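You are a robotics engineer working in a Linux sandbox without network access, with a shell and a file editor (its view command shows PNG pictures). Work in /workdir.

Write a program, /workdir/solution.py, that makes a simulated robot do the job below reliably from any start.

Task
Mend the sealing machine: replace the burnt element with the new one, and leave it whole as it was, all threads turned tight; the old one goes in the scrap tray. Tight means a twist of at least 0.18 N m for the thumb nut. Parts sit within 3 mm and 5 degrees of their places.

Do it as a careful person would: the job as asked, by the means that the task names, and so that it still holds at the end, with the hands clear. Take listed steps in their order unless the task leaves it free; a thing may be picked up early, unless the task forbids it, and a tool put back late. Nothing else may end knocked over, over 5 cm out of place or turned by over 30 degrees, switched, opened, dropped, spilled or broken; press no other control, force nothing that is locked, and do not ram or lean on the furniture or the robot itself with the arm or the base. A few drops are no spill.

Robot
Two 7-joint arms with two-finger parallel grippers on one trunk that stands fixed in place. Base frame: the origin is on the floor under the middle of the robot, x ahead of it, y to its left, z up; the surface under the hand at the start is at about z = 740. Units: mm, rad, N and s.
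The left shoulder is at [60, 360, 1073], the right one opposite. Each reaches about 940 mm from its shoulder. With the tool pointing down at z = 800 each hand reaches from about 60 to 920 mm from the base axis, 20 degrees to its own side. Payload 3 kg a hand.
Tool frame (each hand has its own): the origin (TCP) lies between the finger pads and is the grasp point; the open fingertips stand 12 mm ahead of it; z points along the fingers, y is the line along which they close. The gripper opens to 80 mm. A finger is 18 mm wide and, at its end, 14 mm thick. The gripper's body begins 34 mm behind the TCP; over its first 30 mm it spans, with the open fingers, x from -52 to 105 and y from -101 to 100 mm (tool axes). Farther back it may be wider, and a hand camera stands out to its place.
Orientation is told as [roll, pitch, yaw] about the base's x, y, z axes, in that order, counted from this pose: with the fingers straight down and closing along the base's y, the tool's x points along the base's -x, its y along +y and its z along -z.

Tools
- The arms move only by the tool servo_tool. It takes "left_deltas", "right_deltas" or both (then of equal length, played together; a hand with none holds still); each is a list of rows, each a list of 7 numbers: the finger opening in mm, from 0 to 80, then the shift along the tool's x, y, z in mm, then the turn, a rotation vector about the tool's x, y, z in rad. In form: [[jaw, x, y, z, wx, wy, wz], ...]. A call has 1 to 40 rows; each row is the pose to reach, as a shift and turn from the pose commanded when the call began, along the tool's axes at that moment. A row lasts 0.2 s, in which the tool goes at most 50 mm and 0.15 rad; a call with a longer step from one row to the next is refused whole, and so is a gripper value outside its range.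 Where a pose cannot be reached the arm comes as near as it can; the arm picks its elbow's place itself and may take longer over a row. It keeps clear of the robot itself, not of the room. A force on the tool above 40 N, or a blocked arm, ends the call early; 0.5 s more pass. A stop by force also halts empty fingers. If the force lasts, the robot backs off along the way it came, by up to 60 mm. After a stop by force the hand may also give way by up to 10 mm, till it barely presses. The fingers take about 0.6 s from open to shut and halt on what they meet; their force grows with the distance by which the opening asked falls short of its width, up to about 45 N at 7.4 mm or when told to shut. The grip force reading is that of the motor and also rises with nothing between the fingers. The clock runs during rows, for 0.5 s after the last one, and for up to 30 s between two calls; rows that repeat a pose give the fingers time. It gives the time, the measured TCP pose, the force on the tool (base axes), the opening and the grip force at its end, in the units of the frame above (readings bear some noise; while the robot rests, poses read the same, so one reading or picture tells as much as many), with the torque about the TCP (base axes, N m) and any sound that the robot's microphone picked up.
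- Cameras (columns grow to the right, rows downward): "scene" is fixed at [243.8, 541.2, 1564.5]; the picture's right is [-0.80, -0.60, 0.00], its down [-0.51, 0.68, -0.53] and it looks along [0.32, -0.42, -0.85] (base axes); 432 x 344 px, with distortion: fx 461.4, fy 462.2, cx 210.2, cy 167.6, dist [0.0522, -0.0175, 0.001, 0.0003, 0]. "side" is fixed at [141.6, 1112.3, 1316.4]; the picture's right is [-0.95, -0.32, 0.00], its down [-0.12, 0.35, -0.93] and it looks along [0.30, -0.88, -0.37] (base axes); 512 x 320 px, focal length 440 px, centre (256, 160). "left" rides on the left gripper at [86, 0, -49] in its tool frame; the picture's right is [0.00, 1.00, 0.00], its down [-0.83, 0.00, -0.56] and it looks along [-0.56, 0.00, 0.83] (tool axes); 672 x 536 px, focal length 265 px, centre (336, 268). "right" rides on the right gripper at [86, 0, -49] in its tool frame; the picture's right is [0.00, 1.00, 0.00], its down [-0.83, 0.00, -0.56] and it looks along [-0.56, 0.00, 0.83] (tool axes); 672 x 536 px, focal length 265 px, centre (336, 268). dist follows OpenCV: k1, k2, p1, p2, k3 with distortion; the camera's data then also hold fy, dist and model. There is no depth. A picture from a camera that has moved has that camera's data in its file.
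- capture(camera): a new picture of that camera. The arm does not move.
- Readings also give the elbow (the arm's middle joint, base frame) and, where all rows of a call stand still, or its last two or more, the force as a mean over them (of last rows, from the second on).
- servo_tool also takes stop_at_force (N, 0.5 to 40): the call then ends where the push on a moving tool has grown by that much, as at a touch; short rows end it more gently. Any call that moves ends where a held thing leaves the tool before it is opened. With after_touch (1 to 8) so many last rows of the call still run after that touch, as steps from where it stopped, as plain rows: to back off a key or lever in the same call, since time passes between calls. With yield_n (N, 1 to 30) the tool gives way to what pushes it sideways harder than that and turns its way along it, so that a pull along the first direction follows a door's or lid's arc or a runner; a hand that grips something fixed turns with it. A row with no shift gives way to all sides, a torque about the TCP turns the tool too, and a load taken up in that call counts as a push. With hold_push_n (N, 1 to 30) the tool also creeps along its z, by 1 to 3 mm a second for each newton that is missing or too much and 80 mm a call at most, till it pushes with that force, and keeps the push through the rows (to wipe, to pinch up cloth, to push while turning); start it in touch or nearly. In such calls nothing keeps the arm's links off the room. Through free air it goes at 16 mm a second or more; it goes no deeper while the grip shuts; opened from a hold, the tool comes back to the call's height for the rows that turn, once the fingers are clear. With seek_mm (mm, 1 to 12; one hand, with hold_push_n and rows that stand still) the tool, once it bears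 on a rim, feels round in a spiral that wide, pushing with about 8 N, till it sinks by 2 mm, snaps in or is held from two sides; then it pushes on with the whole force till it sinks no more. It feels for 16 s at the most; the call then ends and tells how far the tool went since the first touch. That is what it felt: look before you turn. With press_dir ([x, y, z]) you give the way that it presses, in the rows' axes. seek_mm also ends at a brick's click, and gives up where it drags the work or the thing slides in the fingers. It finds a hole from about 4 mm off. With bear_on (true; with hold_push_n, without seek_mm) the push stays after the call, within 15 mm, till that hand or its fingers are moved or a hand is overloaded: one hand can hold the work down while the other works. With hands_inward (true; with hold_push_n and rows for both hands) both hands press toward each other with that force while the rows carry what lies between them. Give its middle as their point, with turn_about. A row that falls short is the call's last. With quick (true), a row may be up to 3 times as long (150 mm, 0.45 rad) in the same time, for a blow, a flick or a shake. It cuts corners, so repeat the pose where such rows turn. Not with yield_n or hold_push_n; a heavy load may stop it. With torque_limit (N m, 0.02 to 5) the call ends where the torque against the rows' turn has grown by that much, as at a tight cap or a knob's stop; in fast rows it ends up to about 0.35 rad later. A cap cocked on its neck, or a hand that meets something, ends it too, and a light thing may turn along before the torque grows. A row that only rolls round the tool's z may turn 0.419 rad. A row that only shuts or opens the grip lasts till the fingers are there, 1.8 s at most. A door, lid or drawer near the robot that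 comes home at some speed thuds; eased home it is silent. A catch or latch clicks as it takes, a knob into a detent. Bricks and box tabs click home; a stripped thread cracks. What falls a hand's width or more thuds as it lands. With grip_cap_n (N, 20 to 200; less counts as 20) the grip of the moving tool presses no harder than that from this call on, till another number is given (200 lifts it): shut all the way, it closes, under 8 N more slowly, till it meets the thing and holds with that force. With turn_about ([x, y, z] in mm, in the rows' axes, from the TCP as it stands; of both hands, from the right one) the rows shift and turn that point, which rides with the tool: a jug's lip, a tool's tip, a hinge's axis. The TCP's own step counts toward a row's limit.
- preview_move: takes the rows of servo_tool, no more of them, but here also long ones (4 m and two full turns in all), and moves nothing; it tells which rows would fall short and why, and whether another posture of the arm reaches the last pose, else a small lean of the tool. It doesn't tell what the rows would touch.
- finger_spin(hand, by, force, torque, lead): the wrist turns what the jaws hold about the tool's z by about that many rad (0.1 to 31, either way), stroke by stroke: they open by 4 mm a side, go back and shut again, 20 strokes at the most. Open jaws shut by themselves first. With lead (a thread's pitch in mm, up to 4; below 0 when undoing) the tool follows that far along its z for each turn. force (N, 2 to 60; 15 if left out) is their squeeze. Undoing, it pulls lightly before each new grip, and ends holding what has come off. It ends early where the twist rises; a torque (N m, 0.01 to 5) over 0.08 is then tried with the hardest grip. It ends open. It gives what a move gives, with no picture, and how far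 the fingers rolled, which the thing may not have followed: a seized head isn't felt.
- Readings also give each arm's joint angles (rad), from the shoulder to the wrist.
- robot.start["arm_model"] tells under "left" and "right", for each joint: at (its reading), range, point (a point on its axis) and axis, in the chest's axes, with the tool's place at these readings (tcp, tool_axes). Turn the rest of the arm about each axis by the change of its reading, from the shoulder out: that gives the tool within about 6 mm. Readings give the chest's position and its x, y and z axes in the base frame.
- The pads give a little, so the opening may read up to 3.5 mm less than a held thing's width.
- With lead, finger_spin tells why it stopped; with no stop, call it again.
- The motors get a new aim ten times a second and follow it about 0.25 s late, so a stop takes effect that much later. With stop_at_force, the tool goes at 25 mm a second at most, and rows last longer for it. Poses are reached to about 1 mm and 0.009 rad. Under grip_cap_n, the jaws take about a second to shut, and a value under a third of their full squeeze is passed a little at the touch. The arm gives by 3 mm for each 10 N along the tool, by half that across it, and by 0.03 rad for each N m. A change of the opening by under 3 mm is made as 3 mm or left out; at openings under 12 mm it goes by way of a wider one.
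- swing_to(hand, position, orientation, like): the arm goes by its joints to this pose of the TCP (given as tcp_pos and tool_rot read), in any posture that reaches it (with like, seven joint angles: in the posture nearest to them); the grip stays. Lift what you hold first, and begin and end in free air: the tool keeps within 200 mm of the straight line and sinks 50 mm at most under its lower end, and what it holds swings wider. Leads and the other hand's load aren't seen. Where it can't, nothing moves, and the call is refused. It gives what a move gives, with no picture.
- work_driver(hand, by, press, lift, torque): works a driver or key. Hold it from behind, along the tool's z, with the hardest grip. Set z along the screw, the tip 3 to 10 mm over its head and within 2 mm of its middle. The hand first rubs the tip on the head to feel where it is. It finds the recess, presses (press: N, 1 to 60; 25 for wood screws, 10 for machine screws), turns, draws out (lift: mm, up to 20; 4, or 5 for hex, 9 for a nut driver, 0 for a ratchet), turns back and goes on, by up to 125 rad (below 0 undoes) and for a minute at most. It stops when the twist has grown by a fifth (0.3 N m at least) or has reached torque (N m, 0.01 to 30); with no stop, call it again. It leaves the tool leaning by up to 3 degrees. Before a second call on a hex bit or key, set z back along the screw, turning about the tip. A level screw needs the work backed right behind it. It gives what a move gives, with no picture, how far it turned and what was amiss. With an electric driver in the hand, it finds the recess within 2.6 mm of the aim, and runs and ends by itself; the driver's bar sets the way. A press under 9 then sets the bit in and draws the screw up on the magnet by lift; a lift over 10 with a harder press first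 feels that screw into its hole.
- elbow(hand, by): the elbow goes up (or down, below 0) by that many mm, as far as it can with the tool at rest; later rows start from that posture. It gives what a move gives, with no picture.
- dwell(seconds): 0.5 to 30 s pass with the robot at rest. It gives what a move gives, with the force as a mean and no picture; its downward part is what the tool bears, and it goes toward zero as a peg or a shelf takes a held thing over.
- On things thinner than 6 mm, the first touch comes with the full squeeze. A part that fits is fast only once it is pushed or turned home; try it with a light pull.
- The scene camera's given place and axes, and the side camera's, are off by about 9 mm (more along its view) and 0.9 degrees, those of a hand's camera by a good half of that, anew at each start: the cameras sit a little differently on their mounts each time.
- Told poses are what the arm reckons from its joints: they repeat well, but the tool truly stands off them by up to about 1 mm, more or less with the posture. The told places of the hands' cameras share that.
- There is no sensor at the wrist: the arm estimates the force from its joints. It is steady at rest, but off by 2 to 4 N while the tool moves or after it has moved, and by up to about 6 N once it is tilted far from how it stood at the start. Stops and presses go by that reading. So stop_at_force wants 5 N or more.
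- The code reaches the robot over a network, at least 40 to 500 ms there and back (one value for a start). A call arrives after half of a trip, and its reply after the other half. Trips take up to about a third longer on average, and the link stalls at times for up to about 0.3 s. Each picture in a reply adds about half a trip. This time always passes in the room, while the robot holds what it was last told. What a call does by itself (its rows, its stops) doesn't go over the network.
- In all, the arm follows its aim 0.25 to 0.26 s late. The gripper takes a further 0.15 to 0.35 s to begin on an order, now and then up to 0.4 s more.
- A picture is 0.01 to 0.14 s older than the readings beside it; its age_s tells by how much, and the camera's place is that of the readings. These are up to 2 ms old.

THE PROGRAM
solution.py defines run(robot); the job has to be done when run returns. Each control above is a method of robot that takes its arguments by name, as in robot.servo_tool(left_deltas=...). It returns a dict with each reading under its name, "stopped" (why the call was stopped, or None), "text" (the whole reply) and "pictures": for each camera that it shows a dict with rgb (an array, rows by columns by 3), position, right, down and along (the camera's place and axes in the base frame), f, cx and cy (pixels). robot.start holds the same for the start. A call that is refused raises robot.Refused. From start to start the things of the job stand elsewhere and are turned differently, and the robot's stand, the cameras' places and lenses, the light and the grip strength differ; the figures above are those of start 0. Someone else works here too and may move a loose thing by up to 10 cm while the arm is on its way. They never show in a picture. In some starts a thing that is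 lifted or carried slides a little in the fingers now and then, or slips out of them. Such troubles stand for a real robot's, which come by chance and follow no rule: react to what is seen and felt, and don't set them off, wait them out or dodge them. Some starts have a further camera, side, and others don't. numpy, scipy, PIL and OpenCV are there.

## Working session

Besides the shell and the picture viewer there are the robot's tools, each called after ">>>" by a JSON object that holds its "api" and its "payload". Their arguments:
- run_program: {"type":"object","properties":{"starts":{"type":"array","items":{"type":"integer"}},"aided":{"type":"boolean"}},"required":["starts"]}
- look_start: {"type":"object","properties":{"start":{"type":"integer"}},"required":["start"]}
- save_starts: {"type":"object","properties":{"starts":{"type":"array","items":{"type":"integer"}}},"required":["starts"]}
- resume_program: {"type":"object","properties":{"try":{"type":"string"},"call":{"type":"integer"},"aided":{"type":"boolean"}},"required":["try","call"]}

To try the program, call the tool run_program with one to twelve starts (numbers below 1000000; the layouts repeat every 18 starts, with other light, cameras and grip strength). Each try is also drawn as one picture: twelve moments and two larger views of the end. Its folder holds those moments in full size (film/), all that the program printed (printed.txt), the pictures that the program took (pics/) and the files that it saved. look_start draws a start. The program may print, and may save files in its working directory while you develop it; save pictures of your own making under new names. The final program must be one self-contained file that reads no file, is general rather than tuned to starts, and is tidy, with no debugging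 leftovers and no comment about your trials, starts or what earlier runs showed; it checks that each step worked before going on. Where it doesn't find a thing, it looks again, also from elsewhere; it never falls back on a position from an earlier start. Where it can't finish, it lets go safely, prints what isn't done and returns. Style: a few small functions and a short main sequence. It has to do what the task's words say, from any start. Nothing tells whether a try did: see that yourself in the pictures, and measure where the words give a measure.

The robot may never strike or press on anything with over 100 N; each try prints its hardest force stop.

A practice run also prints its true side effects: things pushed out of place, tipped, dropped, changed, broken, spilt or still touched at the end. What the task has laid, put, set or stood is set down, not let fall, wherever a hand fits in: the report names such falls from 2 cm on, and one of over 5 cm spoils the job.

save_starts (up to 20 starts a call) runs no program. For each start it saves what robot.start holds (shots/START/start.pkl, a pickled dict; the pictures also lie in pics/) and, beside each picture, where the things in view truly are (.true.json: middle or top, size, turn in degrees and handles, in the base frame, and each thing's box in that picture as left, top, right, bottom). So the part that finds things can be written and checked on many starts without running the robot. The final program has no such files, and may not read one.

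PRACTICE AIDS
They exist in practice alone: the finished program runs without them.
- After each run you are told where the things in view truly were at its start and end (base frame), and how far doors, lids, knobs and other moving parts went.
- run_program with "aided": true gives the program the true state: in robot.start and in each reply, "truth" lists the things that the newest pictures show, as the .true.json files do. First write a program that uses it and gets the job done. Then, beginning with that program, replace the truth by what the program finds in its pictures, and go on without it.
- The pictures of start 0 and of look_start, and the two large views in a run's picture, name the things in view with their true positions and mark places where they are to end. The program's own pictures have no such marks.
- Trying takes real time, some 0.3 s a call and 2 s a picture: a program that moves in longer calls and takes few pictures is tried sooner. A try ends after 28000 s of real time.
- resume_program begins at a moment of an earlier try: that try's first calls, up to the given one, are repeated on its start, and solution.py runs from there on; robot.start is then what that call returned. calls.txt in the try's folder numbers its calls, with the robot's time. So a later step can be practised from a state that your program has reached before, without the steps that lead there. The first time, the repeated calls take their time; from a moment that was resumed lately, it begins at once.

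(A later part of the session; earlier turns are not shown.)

View /workdir/v.png

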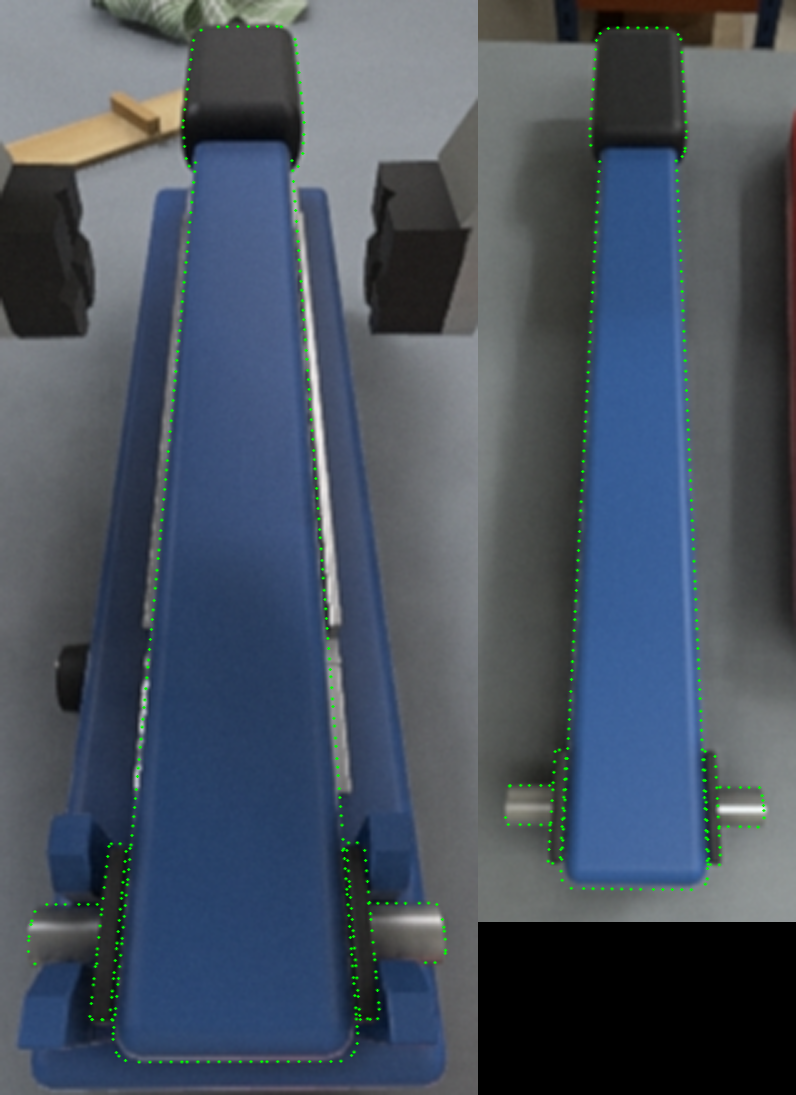

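```bash
cd /workdir; wc -l src/*; cat src/1_head* src/2_*
```

```text
   55 src/1_head.py
  184 src/2_shapes.py
  179 src/3_vision.py
  157 src/4_hand.py
  104 src/5_table.py
  540 src/6_job.py
 1219 total
"""Replace the burnt element of the sealing machine.

Lengths are in mm, angles in rad. A pose is a 4 x 4 matrix with z up. A hand's pose lies at its
TCP, with x pointing away from its camera. A thing's pose lies at the middle of its underside,
with x along its length; the machine's lies at the middle of its bed, with x toward the hinge.
"""
from itertools import product
from operator import itemgetter

import cv2
import numpy as np
from numpy.linalg import inv, norm
from scipy import ndimage
from scipy.optimize import least_squares
from scipy.spatial import ConvexHull
from scipy.spatial.transform import Rotation

TABLE = 740
RANDOM = np.random.default_rng(0)


class Trouble(Exception):
    """A step did not work out."""


# ---------------------------------------------------------------- poses

def pose(x=0, y=0, z=0, yaw=0, pitch=0, roll=0):
    matrix = np.eye(4)
    matrix[:3, :3] = Rotation.from_euler("xyz", [roll, pitch, yaw]).as_matrix()
    matrix[:3, 3] = x, y, z
    return matrix


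def coords(matrix):
    """The arguments of pose() that give this matrix."""
    return np.r_[matrix[:3, 3], Rotation.from_matrix(matrix[:3, :3]).as_euler("xyz")[::-1]]


def apply(matrix, points):
    return np.asarray(points, float) @ matrix[:3, :3].T + matrix[:3, 3]


def level(matrix, z=None):
    """The same pose without its tilt, and at the height z if that is given."""
    x, y, height, yaw = coords(matrix)[:4]
    return pose(x, y, height if z is None else z, yaw)


def wrap(angle):
    return (angle + np.pi) % (2 * np.pi) - np.pi


HALF_TURN = pose(yaw=np.pi)


# ---------------------------------------------------------------- shapes

class Solid:
    """A convex body: its faces hide things, and its edges can be matched to a picture."""

    def __init__(self, points):
        hull = ConvexHull(points)
        self.faces, self.volume = np.unique(hull.equations.round(4), axis=0), hull.volume
        face, corner = np.nonzero(hull.neighbors > np.arange(len(hull.neighbors))[:, None])
        normals = hull.equations[np.c_[face, hull.neighbors[face, corner]], :3]
        ends = hull.points[hull.simplices[face[:, None], (corner[:, None] + [1, 2]) % 3]]
        bend = (normals[:, 0] * normals[:, 1]).sum(1)
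        real = bend < 0.9999
        self.ends, self.normals, self.sharp = ends[real], normals[real], bend[real] < 0.5

    def edges(self, eye):
        """End points of the outline and the sharp edges, as seen from eye."""
        facing = (self.normals * (eye - self.ends[:, :1])).sum(2) > 0
        return self.ends[np.where(self.sharp, facing.any(1), facing.sum(1) == 1)]

    def hides(self, points, eye):
        start = points @ self.faces[:, :3].T + self.faces[:, 3] + 0.25
        slope = (eye - points) @ self.faces[:, :3].T + 1e-9
        enter = np.where(slope < 0, -start / slope, 0).max(1, initial=0)
        leave = np.where(slope > 0, -start / slope, 1).min(1, initial=1)
        return enter < leave


def circle(radius, count):
    turn = np.arange(count) * 2 * np.pi / count
    return radius * np.c_[np.cos(turn), np.sin(turn), 0 * turn]


def block(x, y, z, radius=0):
    """A box with rounded edges. x, y and z are ranges; a single number means both ways."""
    spans = [sorted(s) if np.ndim(s) else (-s, s) for s in (x, y, z)]
    corners = np.array(list(product(*[(low + radius, high - radius) for low, high in spans])))
    ball = np.vstack([np.roll(circle(radius, 16), k, axis=1) for k in range(3)])
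    return Solid((corners[:, None] + ball).reshape(-1, 3))


def disc(x, radius, z, place=pose()):
    """A cylinder that is upright in the frame place; a very thin one serves as the rim of a hole."""
    return Solid(apply(place, [point + (x, 0, h) for point in circle(radius, 24) for h in z]))


def fingers(width):
    """Generous outlines of a gripper, in its hand's frame."""
    solids = [block((-33, 52), 101, (37, 90))]
    for side in (1, -1):
        for rings in ((-12.5, -1, 15), (8, -1, 17)), ((8, 6, 17), (22, 15, 28), (45, 0, 28)):
            solids.append(Solid([(x, side * (width / 2 + y), z) for x in (-11, 11)
                                 for z, *span in rings for y in span]))
    return solids


def underside(width):
    """Points all over the underside of a gripper and its camera, in its hand's frame."""
    patches = [((-34, 34), (-101, 101), 35), ((-105, -34), (-25, 25), 35)]
    for side, (*span, z) in product((1, -1), ((0, 14, -12), (14, 17, 2), (17, 28, 14))):
        patches.append(((-9, 9), side * (width / 2 + np.array(span)), z))
    return np.array([point for *spans, z in patches for point in
                     product(*[np.linspace(*span, int(np.ptp(span) / 7) + 2) for span in spans], [z])])


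BOTH = (1, -1)
PRONG = (4.3, 36.3), (4.3, 47.2), (9.2, 52.8), (13.7, 52.8), (13.7, 36.3)
MACHINE = ([block((-145, 184.6), 39.8, (-48.6, 0), 4.9), block(102, 9.1, (0.2, 0.25)),
            block((-115, 35), (-40.2, -40.15), (-43.3, -8.9))]
           + [block((149.3, 176.7), (20 * s, 25.8 * s), (0, 36.3)) for s in BOTH]
           + [Solid([(163 + x * end, y * s, z) for x, z in PRONG for y in (20, 25.8)])
              for s in BOTH for end in BOTH]
           + [disc(117 * s, 3, (0, 17)) for s in BOTH] + [disc(92 * s, 1.9, (0, 9)) for s in BOTH])
ELEMENT = ([block(84, 6.9, (0, 8.9))] + [disc(92 * s, 7.4, (0, 4.2)) for s in BOTH]
           + [disc(92 * s, 2.5, (4.2, 4.25)) for s in BOTH])
COVER = [block(80, 10.4, (1.5, 12.4))] + [block(80, (10.4 * s, 19 * s), (0, 1.5)) for s in BOTH]
FRAME = [solid for s in BOTH for solid in (
    block((102.3 * s, 133 * s), 24, (0, 2.5)), block(102.3, (11.6 * s, 24 * s), (0, 2.5)),
    block(95, (21.7 * s, 24 * s), (2.5, 10.1)), disc(117 * s, 3.85, (2.5, 2.55)))]
NUT = [disc(0, 12.75, (0, 12)), disc(0, 3.3, (12, 12.05))]
PIN = pose(-163, 0, 27)
ARM = ([block(78, 7, (0, 12.4)), disc(0, 3.95, (-30, 30), PIN @ pose(roll=np.pi / 2)),
        block((-178.4, 126), 16.2, (13.4, 35.1), 2.7), block((70.7, 151.7), 20.5, (22.8, 45.4), 6.7)]
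       + [block((-173.8, -152.2), (16.2 * s, 18.8 * s), (15, 36)) for s in BOTH])
ARM_BACK = np.linspace([[-170, 0, 35.2]], [[65, 0, 35.2]], 30)
ARM_PAD = np.linspace([[-70, 0, -0.1]], [[70, 0, -0.1]], 30)
TRAY = [Solid([corner + point for corner in product((-115.8, 115.8), (-40.8, 40.8), (23.45, 23.5))
               for point in circle(9, 16)])]


# Colours are tests on a = log(red / green) and b = log(blue / green), both counted from the
# table's, and on the log of the brightness against the surroundings.
COLOURS = {
    "blue": lambda a, b, light: b - a > 0.25,
    "blue and black": lambda a, b, light: (b - a > 0.25) | (light < -0.6),
    "red": lambda a, b, light: a > 0.6,
    "orange": lambda a, b, light: (b < -0.4) & (a > 0.15) & (a < 0.6),
    "brass": lambda a, b, light: (b < -0.55) & (a < 0.6),
    "white": lambda a, b, light: (light > 0.1) & (np.hypot(a, b) < 0.2),
    "dark": lambda a, b, light: np.hypot(a - 0.14, b + 0.13) < np.where(light < -0.1, 0.2, 0.09),
    "steel": lambda a, b, light: (np.abs(light) > 0.07) & (np.hypot(a, b) < 0.15),
}


class Thing:
    """Something that stands free or is borne by a carrier: a hand, or the machine."""

    def __init__(self, name, solids, colour, height=TABLE, symmetry=2):
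        self.name, self.solids, self.colour = name, solids, COLOURS[colour]
        self.height, self.symmetry = height, symmetry
        corners = np.vstack([solid.ends.reshape(-1, 3) for solid in solids])
        self.low, self.high = corners.min(0), corners.max(0)
        self.ends = np.array([self.low, self.high]) * [1, 0, 0]
        self.carrier, self.offset, self.astray = None, None, False

    @property
    def pose(self):
        return self.offset if self.carrier is None else self.carrier.pose @ self.offset

    def put(self, place, carrier=None):
        self.carrier = carrier
        self.offset = place if carrier is None else inv(carrier.pose) @ place

    def seen_at(self, place):
        self.put(level(self.nearest(place, self.pose), self.height))

    def turns(self):
        """The turns after which it looks the same."""
        return np.array([pose(yaw=2 * np.pi * k / self.symmetry) for k in range(self.symmetry)])

    def nearest(self, place, model):
        """Of the poses that look like place, the one that is turned most like model, if any."""
        if model is None:
            return place
        return max(place @ self.turns(), key=lambda turned: turned[:, 0] @ model[:, 0])

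    def apart(self, one, other):
        """How far its ends lie apart in two poses."""
        if self.symmetry > 2:
            return norm((one - other)[:3, 3])
        return norm(apply(one - other, self.ends), axis=1).max()

    def covers(self, points, margin=0):
        """Which points lie within its outline as seen from above."""
        local = apply(inv(level(self.pose)), points)[..., :2]
        return ((local > self.low[:2] - margin) & (local < self.high[:2] + margin)).all(-1)

    def relief(self, points):
        """The height of its top over points, or 0 where it does not cover them."""
        local, heights = apply(inv(level(self.pose)), points)[..., :2], np.zeros(points.shape[:-1])
        for solid in self.solids:
            low, high = np.percentile(solid.ends, [0, 100], axis=(0, 1))
            heights[((local > low[:2]) & (local < high[:2])).all(-1)] = self.pose[2, 3] + high[2]
        return heights


class Part(Thing):
    """A part of the machine.

    seat is the pose in which it is set on the machine, and entry how far above that it is clear
    of everything; home is where it ends, which for a nut is lower by the length of its thread.
    grip is the hand's pose on it, width the opening at which the fingers meet it, and leeway
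    how far from its middle it can be gripped at need. From the pose stand the hand sees it best.
    """

    def __init__(self, name, solids, colour, hand, seat, entry, grip, width,
                 leeway=60, squeeze=200, thread=0, step=0, **more):
        super().__init__(name, solids, colour, **more)
        self.hand, self.seat, self.entry, self.home = hand, seat, entry, pose(z=-thread) @ seat
        self.grip, self.width, self.leeway, self.squeeze = grip, width, leeway, squeeze
        self.stand = grip @ pose(step)

    def put(self, place, carrier=None):
        super().put(place, carrier)
        self.astray &= carrier is None

    def seen_at(self, place):
        self.put(self.nearest(place, self.pose), self.carrier)

    def hold(self):
        """The pose of the hand that bears it, in its frame, but leaning no more than a hand can."""
        *position, pitch, roll = coords(inv(self.offset))
        return pose(*position, np.clip(pitch, -0.2, 0.55), np.clip(roll, -0.54, 0.54))
```

```bash
cd /workdir; cat src/3_* src/4_*
```

```text
# ---------------------------------------------------------------- pictures

CELL = 3
GRID = np.mgrid[150:990:CELL, -780:870:CELL, 0:1.0][..., 0].transpose(1, 2, 0)


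def told_pose(picture):
    matrix = pose(*picture["position"])
    axes = np.c_[picture["right"], picture["down"], picture["along"]]
    matrix[:3, :3] = Rotation.from_matrix(axes).as_matrix()
    return matrix


class View:
    """One picture of a hand's camera."""

    def __init__(self, picture, hand):
        self.rgb, self.hand = picture["rgb"], hand
        self.focal, self.centre = picture["f"], np.array([picture["cx"], picture["cy"]])
        self.told = told_pose(picture)
        self.gripper = hand.pose, fingers(hand.width)
        shade = cv2.GaussianBlur(12 * np.sqrt(self.rgb.astype("f4") + 4), (0, 0), 0.7)
        self.slopes = [cv2.Sobel(shade, -1, *d) / 8 for d in ((1, 0), (0, 1))]

    @property
    def camera(self):
        return self.told @ self.hand.mount

    def project(self, points):
        """Pixels of points in the base frame, their depths, and whether they are in the picture."""
        local = apply(inv(self.camera), points)
        depth = np.maximum(local[..., 2], 1)
        pixels = self.centre + self.focal * local[..., :2] / depth[..., None]
        inside = (depth > 15) & (np.abs(pixels - self.centre) < self.centre - 3).all(-1)
        return pixels, depth, inside

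    def hidden(self, points, bodies):
        """Which points lie behind the gripper or behind bodies, a list of (pose, solids)."""
        hidden = np.zeros(len(points), bool)
        for place, solids in [self.gripper, *bodies]:
            local, eye = apply(inv(place), points), apply(inv(place), self.camera[:3, 3])
            for solid in solids:
                hidden[~hidden] = solid.hides(local[~hidden], eye)
        return hidden

    def colours(self, points, bodies=()):
        """Colours a, b and log brightness at a grid of points, and which of these are seen."""
        pixels, _, seen = self.project(points)
        seen[seen] = ~self.hidden(points[seen], bodies)
        rgb = sample(cv2.blur(self.rgb, (2, 2)), pixels + 0.5)
        red, green, blue = np.log(rgb + 3.0).transpose(2, 0, 1)
        return red - green - self.hand.cast[0], blue - green - self.hand.cast[1], green, seen

    def outline(self, bodies, others):
        """Points every few pixels along the visible edges of bodies, and the edges' directions."""
        eye = self.camera[:3, 3]
        ends = np.vstack([apply(place, solid.edges(apply(inv(place), eye)))
                          for place, solids in bodies for solid in solids])
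        counts = np.ceil(norm(ends[:, 1] - ends[:, 0], axis=1) / 0.7).astype(int)
        steps = np.repeat((ends[:, 1] - ends[:, 0]) / counts[:, None], counts, axis=0)
        number = np.arange(len(steps)) - np.repeat(np.cumsum(counts) - counts, counts)
        points = np.repeat(ends[:, 0], counts, axis=0) + (number[:, None] + 0.5) * steps
        pixels, _, inside = self.project(points)
        run = np.cumsum(norm(self.project(points + steps)[0] - pixels, axis=1) * inside)
        keep = np.diff(run // 4, prepend=0) > 0
        keep[keep] = ~self.hidden(points[keep], [*bodies, *others])
        return points[keep], steps[keep]

    def probe(self, origin, points, steps, reach):
        """Edge strength across the outline, reach pixels both ways in steps of a half, and the
        pixels by which each outline point moves for each coordinate of the pose origin."""
        pixels, depth, _ = self.project(points)
        plane = np.cross(points - self.camera[:3, 3], steps)
        plane /= norm(plane @ self.camera[:3, :2], axis=1, keepdims=True) + 1e-9
        across = plane @ self.camera[:3, :2]
        shift = plane @ origin[:3, :3] * (self.focal / depth)[:, None]
        motion = np.c_[shift, np.cross(apply(inv(origin), points), shift)[:, ::-1]]
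        line = pixels[:, None] + np.arange(-2 * reach, 2 * reach + 1)[:, None] / 2 * across[:, None]
        along = across[:, None, ::-1] * [1, -1]
        gx, gy = [sum(sample(slope, line + k * along) for k in (-1.2, 0, 1.2)) / 3
                  for slope in self.slopes]
        nx, ny = across.T[..., None, None]
        strength = norm(gx * nx + gy * ny, axis=2) - 0.7 * norm(gy * nx - gx * ny, axis=2)
        return ndimage.white_tophat(np.maximum(strength, 0), (1, 15)), motion


def sample(image, pixels):
    return cv2.remap(image, pixels.astype("f4"), None, cv2.INTER_CUBIC)


def best_guess(strength, motion, spread):
    """The change of pose within spread that lays the most of the outline on edges."""
    middle = strength.shape[1] // 2
    blur = np.median(norm(motion * spread, axis=1)) / 6
    merit = ndimage.gaussian_filter1d(strength / (strength + 6), max(blur, 0.8), axis=1)
    scaled = motion * (spread + 1e-6)
    leverage = (scaled @ inv(scaled.T @ scaled + 10 * np.eye(6)) * scaled).sum(1)
    leverage = np.minimum(leverage, 8 * leverage.mean())
    some = RANDOM.choice(len(motion), 400, p=leverage / leverage.sum())
    guesses = RANDOM.uniform(-1, 1, (2500, 6)) * spread
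    index = np.clip(2 * motion[some] @ guesses.T + middle + 0.5, 0, 2 * middle).astype(int)
    return guesses[np.take_along_axis(merit[some], index, 1).sum(0).argmax()]


def nearest_edges(strength):
    """For each outline point, the offset in pixels of the likeliest edge, and trust in it."""
    offsets = (np.arange(strength.shape[1]) - strength.shape[1] // 2)[1:-1] / 2
    left, top, right = strength[:, :-2], strength[:, 1:-1], strength[:, 2:]
    peaks = np.where((top > left) & (top >= right), top, 0)
    best = np.arange(len(top)), (np.sqrt(peaks) * np.exp(-(offsets / 2.5) ** 2)).argmax(1)
    fine = (left - right)[best] / np.minimum((left - 2 * top + right)[best], -1e-6) / 4
    return offsets[best[1]] + np.clip(fine, -0.5, 0.5), np.clip((peaks[best] - 0.7) / 3, 0, 1)


def adjustment(strength, motion, spread, drift, width):
    """The small change of pose that lays the outline on the edges within about width pixels, and
    how well each point then lies on one. drift is the change that was made before."""
    offsets, trust = nearest_edges(strength)
    change = np.zeros(6)
    for _ in range(6):
        weight = trust / (1 + ((offsets - motion @ change) / width) ** 2) ** 2 / 4
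        change = np.linalg.solve(motion.T * weight @ motion + np.diag(spread ** -2),
                                 motion.T @ (weight * offsets) - drift / spread ** 2)
    return change, trust * np.exp(-(offsets - motion @ change) ** 4)


def fit(views, guess, pieces, spread, others=()):
    """Refine the pose of pieces, a list of (offset, solids), that is known to within spread.

    Returns the pose, and the share of the outline that lies on edges.
    """
    spread, place = np.array(spread, float), guess
    for reach, scale in (36, 1), (20, 0.5), (30, np.eye(6)[0]), (10, 0.2), (4, 1.5), (4, 0.8), (4, 0.5):
        bodies = [(place @ offset, solids) for offset, solids in pieces]
        outlines = [(view, *view.outline(bodies, others)) for view in views]
        probes = [view.probe(place, points, steps, reach)
                  for view, points, steps in outlines if len(points) > 11]
        if not probes:
            return guess, 0
        strength, motion = map(np.vstack, zip(*probes))
        if reach > 4:
            change = best_guess(strength, motion, spread * scale)
        else:
            change, hits = adjustment(strength, motion, spread, coords(inv(guess) @ place), scale)
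        place = place @ pose(*change)
    say = motion[:, :2] ** 2 + 0.015 * (motion[:, :2] ** 2).mean()
    in_sight = len(hits) / sum(len(view.outline(bodies, [])[0]) for view in views)
    return place, np.sqrt(np.prod(hits @ say / say.sum(0))) * min(1, 2.5 * in_sight)


def candidates(view, thing, height, count=3):
    """Rough poses at this height, near the thing's last, with patches of its colour and size."""
    middle, half = (thing.low + thing.high)[:2] / 2, (thing.high - thing.low)[:2] / 2
    patches = np.ones(GRID.shape[:2], "f4")
    bottom, top = np.percentile(max(thing.solids, key=lambda s: s.volume).ends[..., 2], [0, 100])
    for z in (bottom, top) if top - bottom > 20 else (top,):
        a, b, light, seen = view.colours(GRID + [0, 0, height + z])
        contrast = ndimage.white_tophat(light, 17) - ndimage.black_tophat(light, 17)
        mask = ndimage.binary_closing(thing.colour(a, b, contrast) & seen, iterations=int(half[1] / 5))
        patches *= ndimage.binary_fill_holes(mask)
    steps = np.arange(-int(norm(half) / CELL) - 5, int(norm(half) / CELL) + 6) * CELL
    stencil = np.dstack([*np.meshgrid(steps, steps, indexing="ij"), np.zeros((len(steps),) * 2)])
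    yaws = np.arange(0, np.pi, 0.05) if thing.symmetry < 3 else [0]
    scores = []
    for yaw in yaws:
        beyond = (np.abs(apply(pose(yaw=-yaw), stencil)[..., :2]) - half).max(-1)
        inner, rim = beyond < 0, (beyond >= 0) & (beyond < 12)
        scores.append(cv2.filter2D(patches, -1, (inner / inner.sum() - rim / rim.sum()).astype("f4")))
    score, turn = np.max(scores, 0), np.argmax(scores, 0)
    if thing.offset is not None:
        score[norm(GRID[..., :2] - thing.pose[:2, 3], axis=2) > 230] = 0
    for _ in range(count):
        cell = np.unravel_index(score.argmax(), score.shape)
        if score[cell] < 0.2:
            return
        for flip in (0, np.pi) if thing.symmetry == 1 else (0,):
            yield pose(*GRID[cell][:2], height, yaws[turn[cell]] - flip) @ pose(*-middle)
        score[norm(GRID - GRID[cell], axis=2) < 30] = 0


# ---------------------------------------------------------------- hands

CARRY, HIGH = 900, 1000
TO_TOOL = np.array([-1, 1, -1, -1, 1, -1])
WRIST = pose(z=230)
STROKE = 1.1


class Hand:
    """One arm with its gripper and camera.

    mount is the camera's true pose against its told one, cast the table's colour in it.
    """

    def __init__(self, robot, name, side):
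        self.robot, self.name, self.side = robot, name, side
        self.home, self.front = pose(386, 340 * side, 1110), np.array([430, 25 + 275 * side, CARRY])
        self.jaw, self.mount, self.cast = 80, np.eye(4), np.zeros(2)
        self.read(robot.start)
        self.bracket = inv(self.pose) @ told_pose(robot.start["pictures"][name])

    def read(self, reply):
        self.pose = pose(*reply[self.name + "_tcp_pos"], *reply[self.name + "_tool_rot"][::-1])
        self.width = reply[self.name + "_width"]
        self.joints = np.array(reply[self.name + "_joint angles"])

    def look(self):
        picture = self.robot.capture(camera=self.name)["pictures"][self.name]
        self.pose = told_pose(picture) @ inv(self.bracket)
        return View(picture, self)

    def posture(self, poses):
        """Distance from the shoulder, the yaw that suits the wrist best, and the turn from that."""
        x, y = poses[..., 0, 3] - 60, poses[..., 1, 3] - 360 * self.side
        easy = np.arctan2(y, x) - self.side * np.pi / 4
        return np.hypot(x, y), easy, wrap(np.arctan2(poses[..., 1, 0], poses[..., 0, 0]) - easy)

    def slack(self, poses):
        """How far, roughly in mm, poses lie within the arm's range."""
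        (reach, _, turn), lean = self.posture(poses @ WRIST), norm(poses[..., 2, :2], axis=-1)
        return np.min([240 - np.abs(reach - 540), 100 * (2.75 - np.abs(turn) - 2 * lean),
                       25 * (2.4 + self.side * turn)], 0)

    def strain(self, poses):
        """How much too far poses lean toward the shoulder, which stretches the wrist out straight."""
        outward = self.posture(poses)[1] + self.side * np.pi / 4
        lean = poses[..., 0, 2] * np.cos(outward) + poses[..., 1, 2] * np.sin(outward)
        return np.maximum(-0.15 - lean, 0)

    def unwound(self, place):
        """The coordinates of a pose, with the yaw as the wrist has to count it."""
        values, (_, easy, turn) = coords(place), self.posture(place)
        values[3] = easy + (turn if place is self.pose else np.clip(turn, -2.8, 2.8))
        return values

    def play(self, steps, jaws=None, **options):
        """Go through poses that are counted from the present one. Tells why it stopped, if so."""
        jaws = jaws or [self.jaw] * len(steps)
        shifts = [np.r_[s[:3, 3], Rotation.from_matrix(s[:3, :3]).as_rotvec()] for s in steps]
        options[self.name + "_deltas"] = np.c_[jaws, shifts * TO_TOOL].tolist()
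        reply = self.robot.servo_tool(**options)
        self.jaw = jaws[-1]
        self.read(reply)
        if "left the tool" in str(reply["stopped"]):
            self.read(self.robot.dwell(seconds=1))
            raise Trouble(f"a part slipped out of the {self.name} hand")
        return reply["stopped"]

    def path(self, goal, pace):
        """Poses on the straight way to goal, pace mm apart."""
        start, end = self.unwound(self.pose), self.unwound(goal)
        count = int(min(37, max(norm((end - start)[:3]) / pace, norm((end - start)[3:]) / 0.135))) + 1
        return np.array([pose(*values) for values in np.linspace(start, end, count + 1)[1:]])

    def move(self, goal, pace=45, **stops):
        """Go straight to goal, by pace mm a row. Only a move with stops may end short of it."""
        path = inv(self.pose) @ self.path(goal, pace)
        stopped = self.play([*path, path[-1], path[-1]], **stops)
        if not stops and (stopped or norm((self.pose - goal)[:3, 3]) > 15):
            raise Trouble(f"the {self.name} hand did not get through")
        if goal[2, 3] > CARRY - 5 and abs(self.joints[2]) > 0.22:
            self.swing(self.pose)
        return stopped

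    def swing(self, goal):
        """Go to goal by the joints and with the elbow upright, if the arm can.

        On straight ways the elbow drifts out sideways, most of all close to the trunk.
        """
        (_, easy, turn), values = self.posture(goal), coords(goal).tolist()
        like = self.joints * [0, 1, 0, 1, 0, 1, 0]
        like[[0, 6]] = np.array([-easy, turn]) * self.side - np.pi / 4
        try:
            self.read(self.robot.swing_to(hand=self.name, position=values[:3],
                                          orientation=values[:2:-1], like=like.tolist()))
        except self.robot.Refused:
            return False
        return True

    def rise(self, by, pace=15, **stops):
        return self.move(pose(z=by) @ self.pose, pace, **stops)

    def travel(self, goal):
        """Go to a goal in free air. Low ways that are long or turn much lead by the front."""
        if self.pose[2, 3] < CARRY - 15:
            self.rise(CARRY - self.pose[2, 3])
        start, end = self.unwound(self.pose), self.unwound(goal)
        far = norm((end - start)[:2]) > 160 or abs(end[3] - start[3]) > 0.7
        detour = [pose(*self.front, *values[3:]) for values in (start, end) if far and values[2] < HIGH]
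        for place in *detour, goal:
            if max(self.pose[2, 3], place[2, 3]) < HIGH or not self.swing(place):
                self.move(place)

    def settle(self, goal, span):
        """Correct place and yaw, till points span mm ahead and behind lie as close as they can."""
        for tolerance in np.arange(0.35, 1.3, 0.08):
            x, y, _, yaw = coords(inv(level(self.pose)) @ level(goal))[:4]
            if np.hypot(x, abs(y) + abs(yaw) * span) < tolerance:
                return
            self.move(level(self.pose) @ pose(x, y, 0, yaw) @ inv(level(self.pose)) @ self.pose)

    def feel_in(self):
        """Press down lightly and feel round, till what is held sinks into its place."""
        self.play([np.eye(4)] * 2, hold_push_n=8, seek_mm=3)

    def wiggle_down(self, depth):
        """Go down slowly while turning a little to and fro."""
        shares = np.r_[np.linspace(0, 1, 37), 1, 1]
        poses = [pose(z=-depth * share) @ self.pose @ pose(yaw=0.018 * np.sin(6 * np.pi * share))
                 for share in shares]
        self.play(inv(self.pose) @ poses, stop_at_force=12)

    def grip(self, opening, squeeze=200):
        self.play([np.eye(4)] * 2, [opening] * 2, grip_cap_n=squeeze)

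    def twirl(self, middle, turns, width):
        """Turn a nut anticlockwise, in short strokes to both sides of the pose middle."""
        strokes, sweep = round(abs(turns) * 2 * np.pi / STROKE), np.sign(turns) * STROKE
        stroke = [pose(yaw=-sweep * k / 3) for k in (0, 1, 2, 3, 3, 2, 1, 0)]
        self.grip(width + 8)
        self.move(middle @ pose(yaw=sweep / 2))
        self.settle(middle @ pose(yaw=sweep / 2), 0)
        for done in range(0, strokes, 5):
            count = min(5, strokes - done)
            if self.play(stroke * count, ([width + 8] * 4 + [0] * 4) * count, grip_cap_n=200):
                raise Trouble("the fingers were stopped at the nut")
            if abs(self.width - width) > 4:
                raise Trouble("the nut is not between the fingers")

    def wrench(self, torque):
        """Give a nut a last short turn and let go. Tells whether the twist rose to torque."""
        reply = self.robot.finger_spin(hand=self.name, by=0.7, force=45, torque=torque, lead=1)
        self.read(reply)
        self.jaw = self.width
        return "twist" in str(reply["stopped"])
```

```bash
cd /workdir; cat src/5_*; sed -n 1,270p src/6_*
```

```text
# ---------------------------------------------------------------- the table

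def table_colour(view):
    a, b, _, seen = view.colours(GRID + [0, 0, TABLE])
    middle = seen & (np.abs(GRID[..., :2] - [600, 0]) < [150, 550]).all(-1)
    return view.hand.cast + [np.median(a[middle]), np.median(b[middle])]


def clearance(blocked, poses, low, high):
    """For each pose, how far a rectangle in its frame keeps from the blocked cells of the GRID."""
    distance = ndimage.distance_transform_edt(~blocked) - ndimage.distance_transform_edt(blocked)
    sides = [np.linspace(low[k], high[k], int((high[k] - low[k]) / 12) + 2) for k in (0, 1)]
    points = poses[:, :2] @ np.array(list(product(*sides, [0], [1]))).T
    cells = (points.transpose(1, 0, 2) - GRID[0, 0, :2, None, None]) / CELL
    return CELL * ndimage.map_coordinates(distance, cells, order=0).min(1)


class Chart:
    """Where a view shows the table bare, and where it shows something unknown standing."""

    def __init__(self, view, things):
        a, b, light, seen = view.colours(GRID + [0, 0, TABLE])
        tint = np.hypot(cv2.blur(a, (3, 3)), cv2.blur(b, (3, 3)))
        plain = seen & (tint < 0.08) & (ndimage.gaussian_gradient_magnitude(light, 1) < 0.04)
        areas, _ = ndimage.label(ndimage.binary_opening(plain, iterations=2))
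        self.bare = areas == np.bincount(areas[areas > 0]).argmax()
        self.things, self.tried = things, []
        boxes = [(t.pose, [block(*np.c_[t.low - 25, t.high + 25])]) for t in things]
        known = seen & view.hidden((GRID + [0, 0, TABLE]).reshape(-1, 3), boxes).reshape(seen.shape)
        ahead = self.bare & (np.abs(GRID[..., 1] - view.hand.front[1]) < 100)
        self.edge = np.percentile(GRID[ahead if ahead.any() else self.bare][:, 0], 0.5)
        unknown = ~self.bare & ~known & (GRID[..., 0] > self.edge + 20)
        self.unknown = ndimage.binary_opening(unknown, iterations=3)

    def room(self, hand, poses):
        """How much room the gripper, its camera and the wrist have in each of these poses."""
        tall, lowest = self.unknown.copy(), poses[0, 2, 3] + 29 - 100 * norm(poses[0, 2, :2])
        for thing in self.things:
            standing = thing.carrier is not hand and not thing.astray
            if standing and thing.pose[2, 3] + thing.high[2] > lowest:
                tall |= thing.covers(GRID)
        return np.min([clearance(tall, poses @ pose(z=50), (-33, -101), (52, 101)),
                       clearance(tall, poses @ pose(z=50), (-105, -25), (-33, 25)),
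                       clearance(self.unknown, poses @ WRIST, (-33, -55), (52, 55)),
                       hand.slack(poses)], 0)

    def headroom(self, poses, opening):
        """How far the gripper stays above all else in each of these poses."""
        tops = [thing.relief(GRID) for thing in self.things if not thing.astray]
        relief = ndimage.grey_dilation(np.max([*tops, TABLE + 60 * self.unknown], 0), 2)
        points = poses[:, :3, :3] @ underside(opening).T + poses[:, :3, 3:]
        cells = (points[:, :2].transpose(1, 0, 2) - GRID[0, 0, :2, None, None]) / CELL
        return (points[:, 2] - ndimage.map_coordinates(relief, cells, order=0, cval=TABLE)).min(1)

    def lets_through(self, part, poses):
        """Whether the hand can carry part through these poses, high above the known things."""
        return min(self.room(part.hand, poses).min(),
                   clearance(self.unknown, poses @ part.offset, part.low, part.high).min()) > 20

    def free_grip(self, part):
        """A pose and an opening with which the hand gets at part, however that lies."""
        hand, middle, choices = part.hand, pose(z=part.grip[2, 3]), []
        turns = part.turns() if part.symmetry > 1 else [np.eye(4), HALF_TURN]
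        for turn, x in product(turns, np.unique(np.linspace(-1, 1, 5) * part.leeway)):
            spot = part.pose @ turn @ pose(x) @ middle
            *place, pitch, roll = coords(spot)
            tilts = np.sign(roll) * np.unique(np.minimum(abs(roll), [0, 0.12, 0.25, 0.4, 0.5, 0.6]))
            for lean, tilt, lift in product((0, 0.3, -0.3, 0.55, -0.55), tilts, (0, 2, 4, 7)):
                cost = abs(x) / 20 + 8 * abs(lean) + 30 * abs(roll - tilt) + abs(lift - 8 * abs(roll))
                if lift < part.high[2] - part.grip[2, 3] + 9:
                    choices.append((cost, pose(*place, pitch + lean, tilt) @ pose(z=lift)))
        costs, poses = map(np.array, zip(*choices))
        costs += np.abs(hand.posture(poses)[2]) + 20 * hand.strain(poses)
        costs += 1000 * (hand.slack(poses) < -40)
        openings = part.width + np.array([20, 12, 6])
        costs = np.array([costs - opening / 3 + 1000 * (self.headroom(poses, opening) < 0.5)
                          - self.headroom(poses, opening + 10).clip(-2, 0) for opening in openings])
        if costs.min() > 500:
            raise Trouble(f"the fingers cannot get at the {part.name}")
        width, best = np.unravel_index(costs.argmin(), costs.shape)
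        return poses[best], openings[width]

    def free_place(self, part):
        """A pose on the bare table at which part can be laid down and picked up again."""
        hand, taken = part.hand, ~self.bare
        for thing in self.things:
            taken |= thing.covers(GRID) & (thing is not part)
        draws = RANDOM.uniform([250, 120, TABLE, -np.pi], [820, 760, TABLE, np.pi], (15000, 4))
        places = np.array([pose(*draw) for draw in draws * [1, hand.side, 1, 1]])
        grips, holds = places @ part.grip, places @ part.hold()
        on_the_way = grips.copy()
        on_the_way[:, :3, 3] = 0.7 * grips[:, :3, 3] + 0.3 * hand.front + [0, 0, CARRY]
        rooms = [self.room(hand, poses) for poses in (grips, holds, on_the_way, places @ part.stand)]
        room = np.min([*rooms, clearance(taken, places, part.low, part.high) - 10], 0)
        way = norm(places[:, :2, 3] - hand.front[:2], axis=1)
        turn = np.abs(hand.posture(places)[2]) + norm((places - part.pose)[:, :2, 0], axis=1)
        again = sum(norm((places - place)[:, :2, 3], axis=1) < 50 for place in self.tried)
        cost = 0.04 * way + 2 * turn + 200 * hand.strain(holds) + 10 * again
        if room.max() < -8:
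            raise Trouble(f"there is no room for the {part.name}")
        self.tried.append(places[np.argmax(np.clip(room, None, 28) + 4 * np.clip(room, None, 0) - cost)])
        return self.tried[-1]


# ---------------------------------------------------------------- the job

BED = 798
THREAD = 6
TIGHT = 0.25
FAINT, SEEN, SURE = 0.3, 0.42, 0.6
ROUGHLY = [20, 20, 10, 0.08, 0.015, 0.015]
LYING = [20, 12, 2, 0.08, 0.015, 0.015]
FALLEN = [12, 10, 10, 0.08, 0.13, 0.3]
CLOSELY = [3, 3, 0.5, 0.02, 0.003, 0.003]
ACROSS = [0.1, 3, 0.5, 0.02, 0.003, 0.003]
FINELY = [0.8, 1.5, 0.5, 0.01, 0.003, 0.003]
PERCHED = [4, 4, 6, 0.03, 0.06, 0.02]
HELD = [1.5, 0.6, 1, 0.006, 0.012, 0.006]
SLID = [8, 1, 5, 0.01, 0.1, 0.01]
ASKEW = [6, 3, 5, 0.02, 0.2, 0.3]
LEANS = [(0, 0), (0.22, 0), (-0.22, 0), (0, 0.4), (0, -0.4), (0, 0.8), (0, -0.8)]
SOMERSAULT = [(0, 14), (0, 60), (40, 327), (210, 301), (305, 252), (350, 185), (320, 48), (320, 25)]


def persist(action, *arguments, tries=10):
    """Call action, and again when it meets with trouble."""
    for left in reversed(range(tries)):
        try:
            return action(*arguments)
        except Trouble as trouble:
            if not left:
                raise
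            print(f"Trying again: {trouble}.")


class Scene:
    """The two hands, and all that is known of the things before them."""

    def __init__(self, robot):
        self.hands = left, right = Hand(robot, "left", 1), Hand(robot, "right", -1)
        self.machine = Thing("machine", MACHINE, "blue", BED, symmetry=1)
        self.tray = Thing("scrap tray", TRAY, "red")
        self.rest = Thing("spares rest", [block(110, 25, (0, 16))], "orange")
        self.arm = Part("press arm", ARM, "blue and black", right, pose(z=13, yaw=np.pi), 30,
                        pose(-5, 0, 25), 32, leeway=15, step=-80, symmetry=1)
        self.nuts = [Part("thumb nut", NUT, "brass", hand, pose(x, 0, 5 + THREAD, yaw), 10,
                          pose(z=14.5), 24.6, leeway=0, thread=THREAD, step=40, symmetry=8)
                     for hand, x, yaw in ((right, 117, np.pi), (left, -117, 0))]
        self.frame = Part("clamp frame", FRAME, "steel", left, pose(z=2), 19, pose(-28, 0, 14), 47.6)
        self.cover = Part("tape cover", COVER, "orange", left, pose(), 12, pose(z=16), 20.7, squeeze=20)
        self.old = Part("burnt element", ELEMENT, "dark", right, HALF_TURN, 14, pose(z=14.5), 13.3,
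                        squeeze=20)
        self.new = Part("new element", ELEMENT, "white", left, pose(), 14, pose(-12, 0, 14.5), 13.3,
                        squeeze=20, height=TABLE + 16)
        self.parts = [self.arm, *self.nuts, self.frame, self.cover, self.old, self.new]
        for part in self.parts[:-1]:
            part.carrier, part.offset = self.machine, part.home
        self.chart = None

    def known(self):
        return [t for t in (self.machine, self.tray, self.rest, *self.parts) if t.offset is not None]

    def borne_by(self, carrier):
        return [part for part in self.parts if part.carrier is carrier]

    def pieces(self, thing):
        """Offsets and solids of thing and of the parts that it bears."""
        return [(np.eye(4), thing.solids), *((p.offset, p.solids) for p in self.borne_by(thing))]

    def bodies(self, but):
        """Poses and solids of all that is known, but for one thing and what it bears."""
        return [(t.pose, t.solids) for t in self.known() if but not in (t, t.carrier)]

    def match(self, views, thing, guess, spread):
        """Fit thing to views. The machine is fitted with its parts first, and then by itself."""
        pieces, others, least = self.pieces(thing), self.bodies(but=thing), 0
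        if thing is self.machine:
            guess, least = fit(views, guess, pieces, spread, others)
            others, spread = others + [(guess @ offset, solids) for offset, solids in pieces[1:]], FINELY
        place, quality = fit(views, guess, pieces[:1], spread, others)
        return place, 0 if self.mistaken(views, thing, place) else max(quality, least)

    def mistaken(self, views, thing, place):
        """Whether it is the thing's twin that lies at place, or the press arm the other way up.

        The press arm has much the same outline both ways, but only its pad is red.
        """
        upturned = place[2, 2] < 0
        top = apply(place, ARM_PAD if upturned else ARM_BACK)
        for view in views if thing is self.arm else ():
            *colours, seen = view.colours(top, [(place, ARM)])
            if np.mean(seen & (COLOURS["red"](*colours) != upturned)) > 0.2:
                return True
        return any(solids is thing.solids and norm((place - where)[:3, 3]) < 10
                   for where, solids in self.bodies(but=thing))

    def likely(self, thing, place):
        """Whether a free-standing thing can have got to place."""
        if thing.offset is None:
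            return True
        if thing is self.machine:
            return place[:, 0] @ thing.pose[:, 0] > 0
        return not any(other.covers(place[:3, 3]) for other in {self.machine, self.tray} - {thing})

    def sunk(self, part, place):
        """Whether a part on the machine would lie deeper at place than it can."""
        return part.carrier is self.machine and place[2, 3] < BED + part.home[2, 3] - 2

    def spot(self, view, thing):
        """Look for a free-standing thing where it was, and then all over the picture."""
        matches = [] if thing.offset is None else [self.match([view], thing, thing.pose, CLOSELY)]
        if not matches or matches[0][1] < SURE:
            heights = {thing.height, TABLE} if thing is self.new else {thing.height}
            guesses = [guess for height in heights for guess in candidates(view, thing, height)]
            for guess in guesses + [place for place, _ in matches]:
                matches.append(fit([view], guess, self.pieces(thing), ROUGHLY) if thing is self.machine
                               else self.match([view], thing, guess, LYING))
        for place, quality in sorted(matches, key=itemgetter(1), reverse=True):
            if quality > SEEN and self.likely(thing, place):
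                thing.seen_at(place)
                return True
        return False

    def spot_fallen(self, views, part):
        """Look for a part that may lie on other things, or lean on them, or have rolled over."""
        middle, matches = pose(z=part.high[2] / 2), []
        guesses = [guess for view, height in product(views, (TABLE, TABLE + 22, TABLE + 44, BED + 9))
                   for guess in candidates(view, part, height, 2)]
        for pitch, roll in LEANS + [(0, np.pi)] * (part is self.arm):
            lean = middle @ pose(pitch=pitch, roll=roll) @ inv(middle)
            matches += [self.match(views, part, guess @ lean, FALLEN) for guess in [part.pose, *guesses]]
            place, quality = max(matches, key=itemgetter(1))
            if quality > SURE + 0.1:
                break
        if quality > SEEN:
            part.put(self.match(views, part, place, CLOSELY)[0])
        return quality > SEEN

    def refine(self, view, thing, spread, wider=None, guesses=()):
        """Measure a thing's pose. If in doubt, try other guesses too, with a wider spread."""
        place, quality = self.match([view], thing, thing.pose, spread)
        for guess in guesses if quality < SURE else ():
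            rival, merit = self.match([view], thing, guess, wider)
            if merit - 0.1 > quality and not self.sunk(thing, rival):
                place, quality = rival, merit - 0.1
        seen = quality > (FAINT if thing is self.machine else SEEN)
        if seen:
            thing.seen_at(place)
        return seen

    def measure(self, view, thing, spread=CLOSELY):
        if not self.refine(view, thing, spread, PERCHED, [thing.pose] * (thing is not self.machine)):
            raise Trouble(f"the {thing.name} is not where it was")

    def inspect(self, part, spread):
        """Measure how part lies in the fingers: it may have slid or swung in them."""
        view = part.hand.look()
        swings = [part.hand.pose @ pose(pitch=0.15 * k) @ part.offset for k in range(-3, 4)]
        self.refine(view, part, HELD, spread, swings)

    def search(self, hand, thing):
        """Look for thing from high up, from one place after another."""
        lookouts = [hand.home, pose(386, 120 * hand.side, 1110), pose(560, 300 * hand.side, 1080),
                    pose(520, 120 * hand.side, 1080, -0.6 * hand.side)]
        for lookout in lookouts[1:] + lookouts[:1] if thing is self.machine else lookouts:
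            hand.travel(lookout)
            view = hand.look()
            if self.spot(view, thing):
                return view
        raise Trouble(f"the {thing.name} is not to be seen")

    def locate(self, hand, thing, stand):
        """Find thing from close by. stand is where the hand looks from, in the thing's frame."""
        for _ in range(4):
            expected = thing.pose
            hand.travel(level(expected @ stand, CARRY))
            view = hand.look()
            if not self.spot(view, thing):
                self.search(hand, thing)
            elif thing.apart(expected, thing.pose) < 25:
                self.measure(view, thing)
                return view
        raise Trouble(f"the {thing.name} is not seen clearly")

    def find(self, part):
        """Find a loose part. Unless it is seen to lie upright, it counts as astray."""
        part.astray = True
        self.locate(part.hand, part, part.stand)
        part.astray = False

    def find_seat(self, part):
        return self.locate(part.hand, self.machine, part.seat @ part.stand)

    def calibrate(self, hand):
        """Find how the camera truly sits, from views of the machine from opposite sides."""
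        machine, marks = self.machine, [[117, 0, 0], [-117, 0, 0], [0, 60, 0], [0, -60, 0]]
        views = [self.search(hand, machine)]
        for x, yaw in (-120 * hand.side, np.pi / 2), (0, np.pi / 2), (0, -np.pi / 2):
            hand.move(machine.pose @ pose(x, 0, 127, yaw))
            views.append(hand.look())
            if not self.spot(views[-1], machine):
                raise Trouble("the machine is not where it was")

        def mismatch(values):
            mount, place = pose(*values[:6]), machine.pose @ pose(*values[6:8], 0, values[8])
            gaps = [weight * apply(view.told @ mount @ sight - place, marks).ravel()
                    for view, sight, weight in zip(views, sights, (0.3, 1, 1, 1))]
            return np.r_[np.concatenate(gaps), values[:6] / [20, 20, 20, 0.03, 0.03, 0.03]]

        for spread in ROUGHLY, [2, 2, 2, 0.01, 0.005, 0.005]:
            sights = [inv(view.camera) @ fit([view], machine.pose, self.pieces(machine), spread)[0]
                      for view in views]
            result = least_squares(mismatch, np.zeros(9), x_scale="jac")
            hand.mount = pose(*result.x[:6])
            machine.put(machine.pose @ pose(*result.x[6:8], 0, result.x[8]))
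        if np.abs(result.fun[:-6]).max() > 1.5:
            hand.mount = np.eye(4)
            raise Trouble("the views of the machine do not agree")


class Handling(Scene):
    """Ways of taking parts up and setting them down."""

    def withdraw(self):
        """Take the hands that bear no part out of the way, and open them."""
        for hand in self.hands:
            if any(map(self.holds, self.borne_by(hand))):
                continue
            if hand.jaw < hand.width - 2:
                hand.grip(hand.width + 8)
            if norm(hand.pose - hand.home) > 10:
                hand.travel(hand.home)
            if hand.jaw < 80:
                hand.grip(80)

    def holds(self, part):
        """Whether part is in the fingers. One that has slipped out is to be sought below them."""
        if part.carrier is part.hand and part.hand.width < 5:
            self.lose(part)
        return part.carrier is part.hand

    def lose(self, part):
        part.put(level(part.pose, TABLE))
        part.astray = True

    def grasp_pose(self, part):
        """The hand's pose on a part. A nut is always gripped at the height of its thread's end."""
        grasp = part.pose @ part.grip
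        if part.carrier is self.machine:
            return level(grasp, max(grasp[2, 3], BED + (part.seat @ part.grip)[2, 3]))
        return level(grasp)

    def approach(self, hand, grasp, opening):
        """Bring the open fingers to just above grasp."""
        above = grasp @ pose(z=max(38, BED + 24 - grasp[2, 3]))
        hand.jaw = opening
        hand.move(level(above, max(above[2, 3], CARRY - 20)))
        hand.move(above, 20)

    def reach_for(self, part):
        """Bring the open fingers round a part. From close by, the press arm's hinge is out of sight."""
        hand, spread = part.hand, ACROSS if part is self.arm else CLOSELY
        if part.carrier is self.machine:
            view = self.find_seat(part)
            if not self.refine(view, part, CLOSELY, PERCHED, [part.pose]):
                self.lose(part)
                raise Trouble(f"the {part.name} is not in its place")
        else:
            places = part.pose @ part.turns()
            room = np.minimum(self.chart.room(hand, places @ part.stand), 20)
            part.put(places[(room + 15 * (np.arange(len(room)) == 0)).argmax()])
            self.find(part)
```

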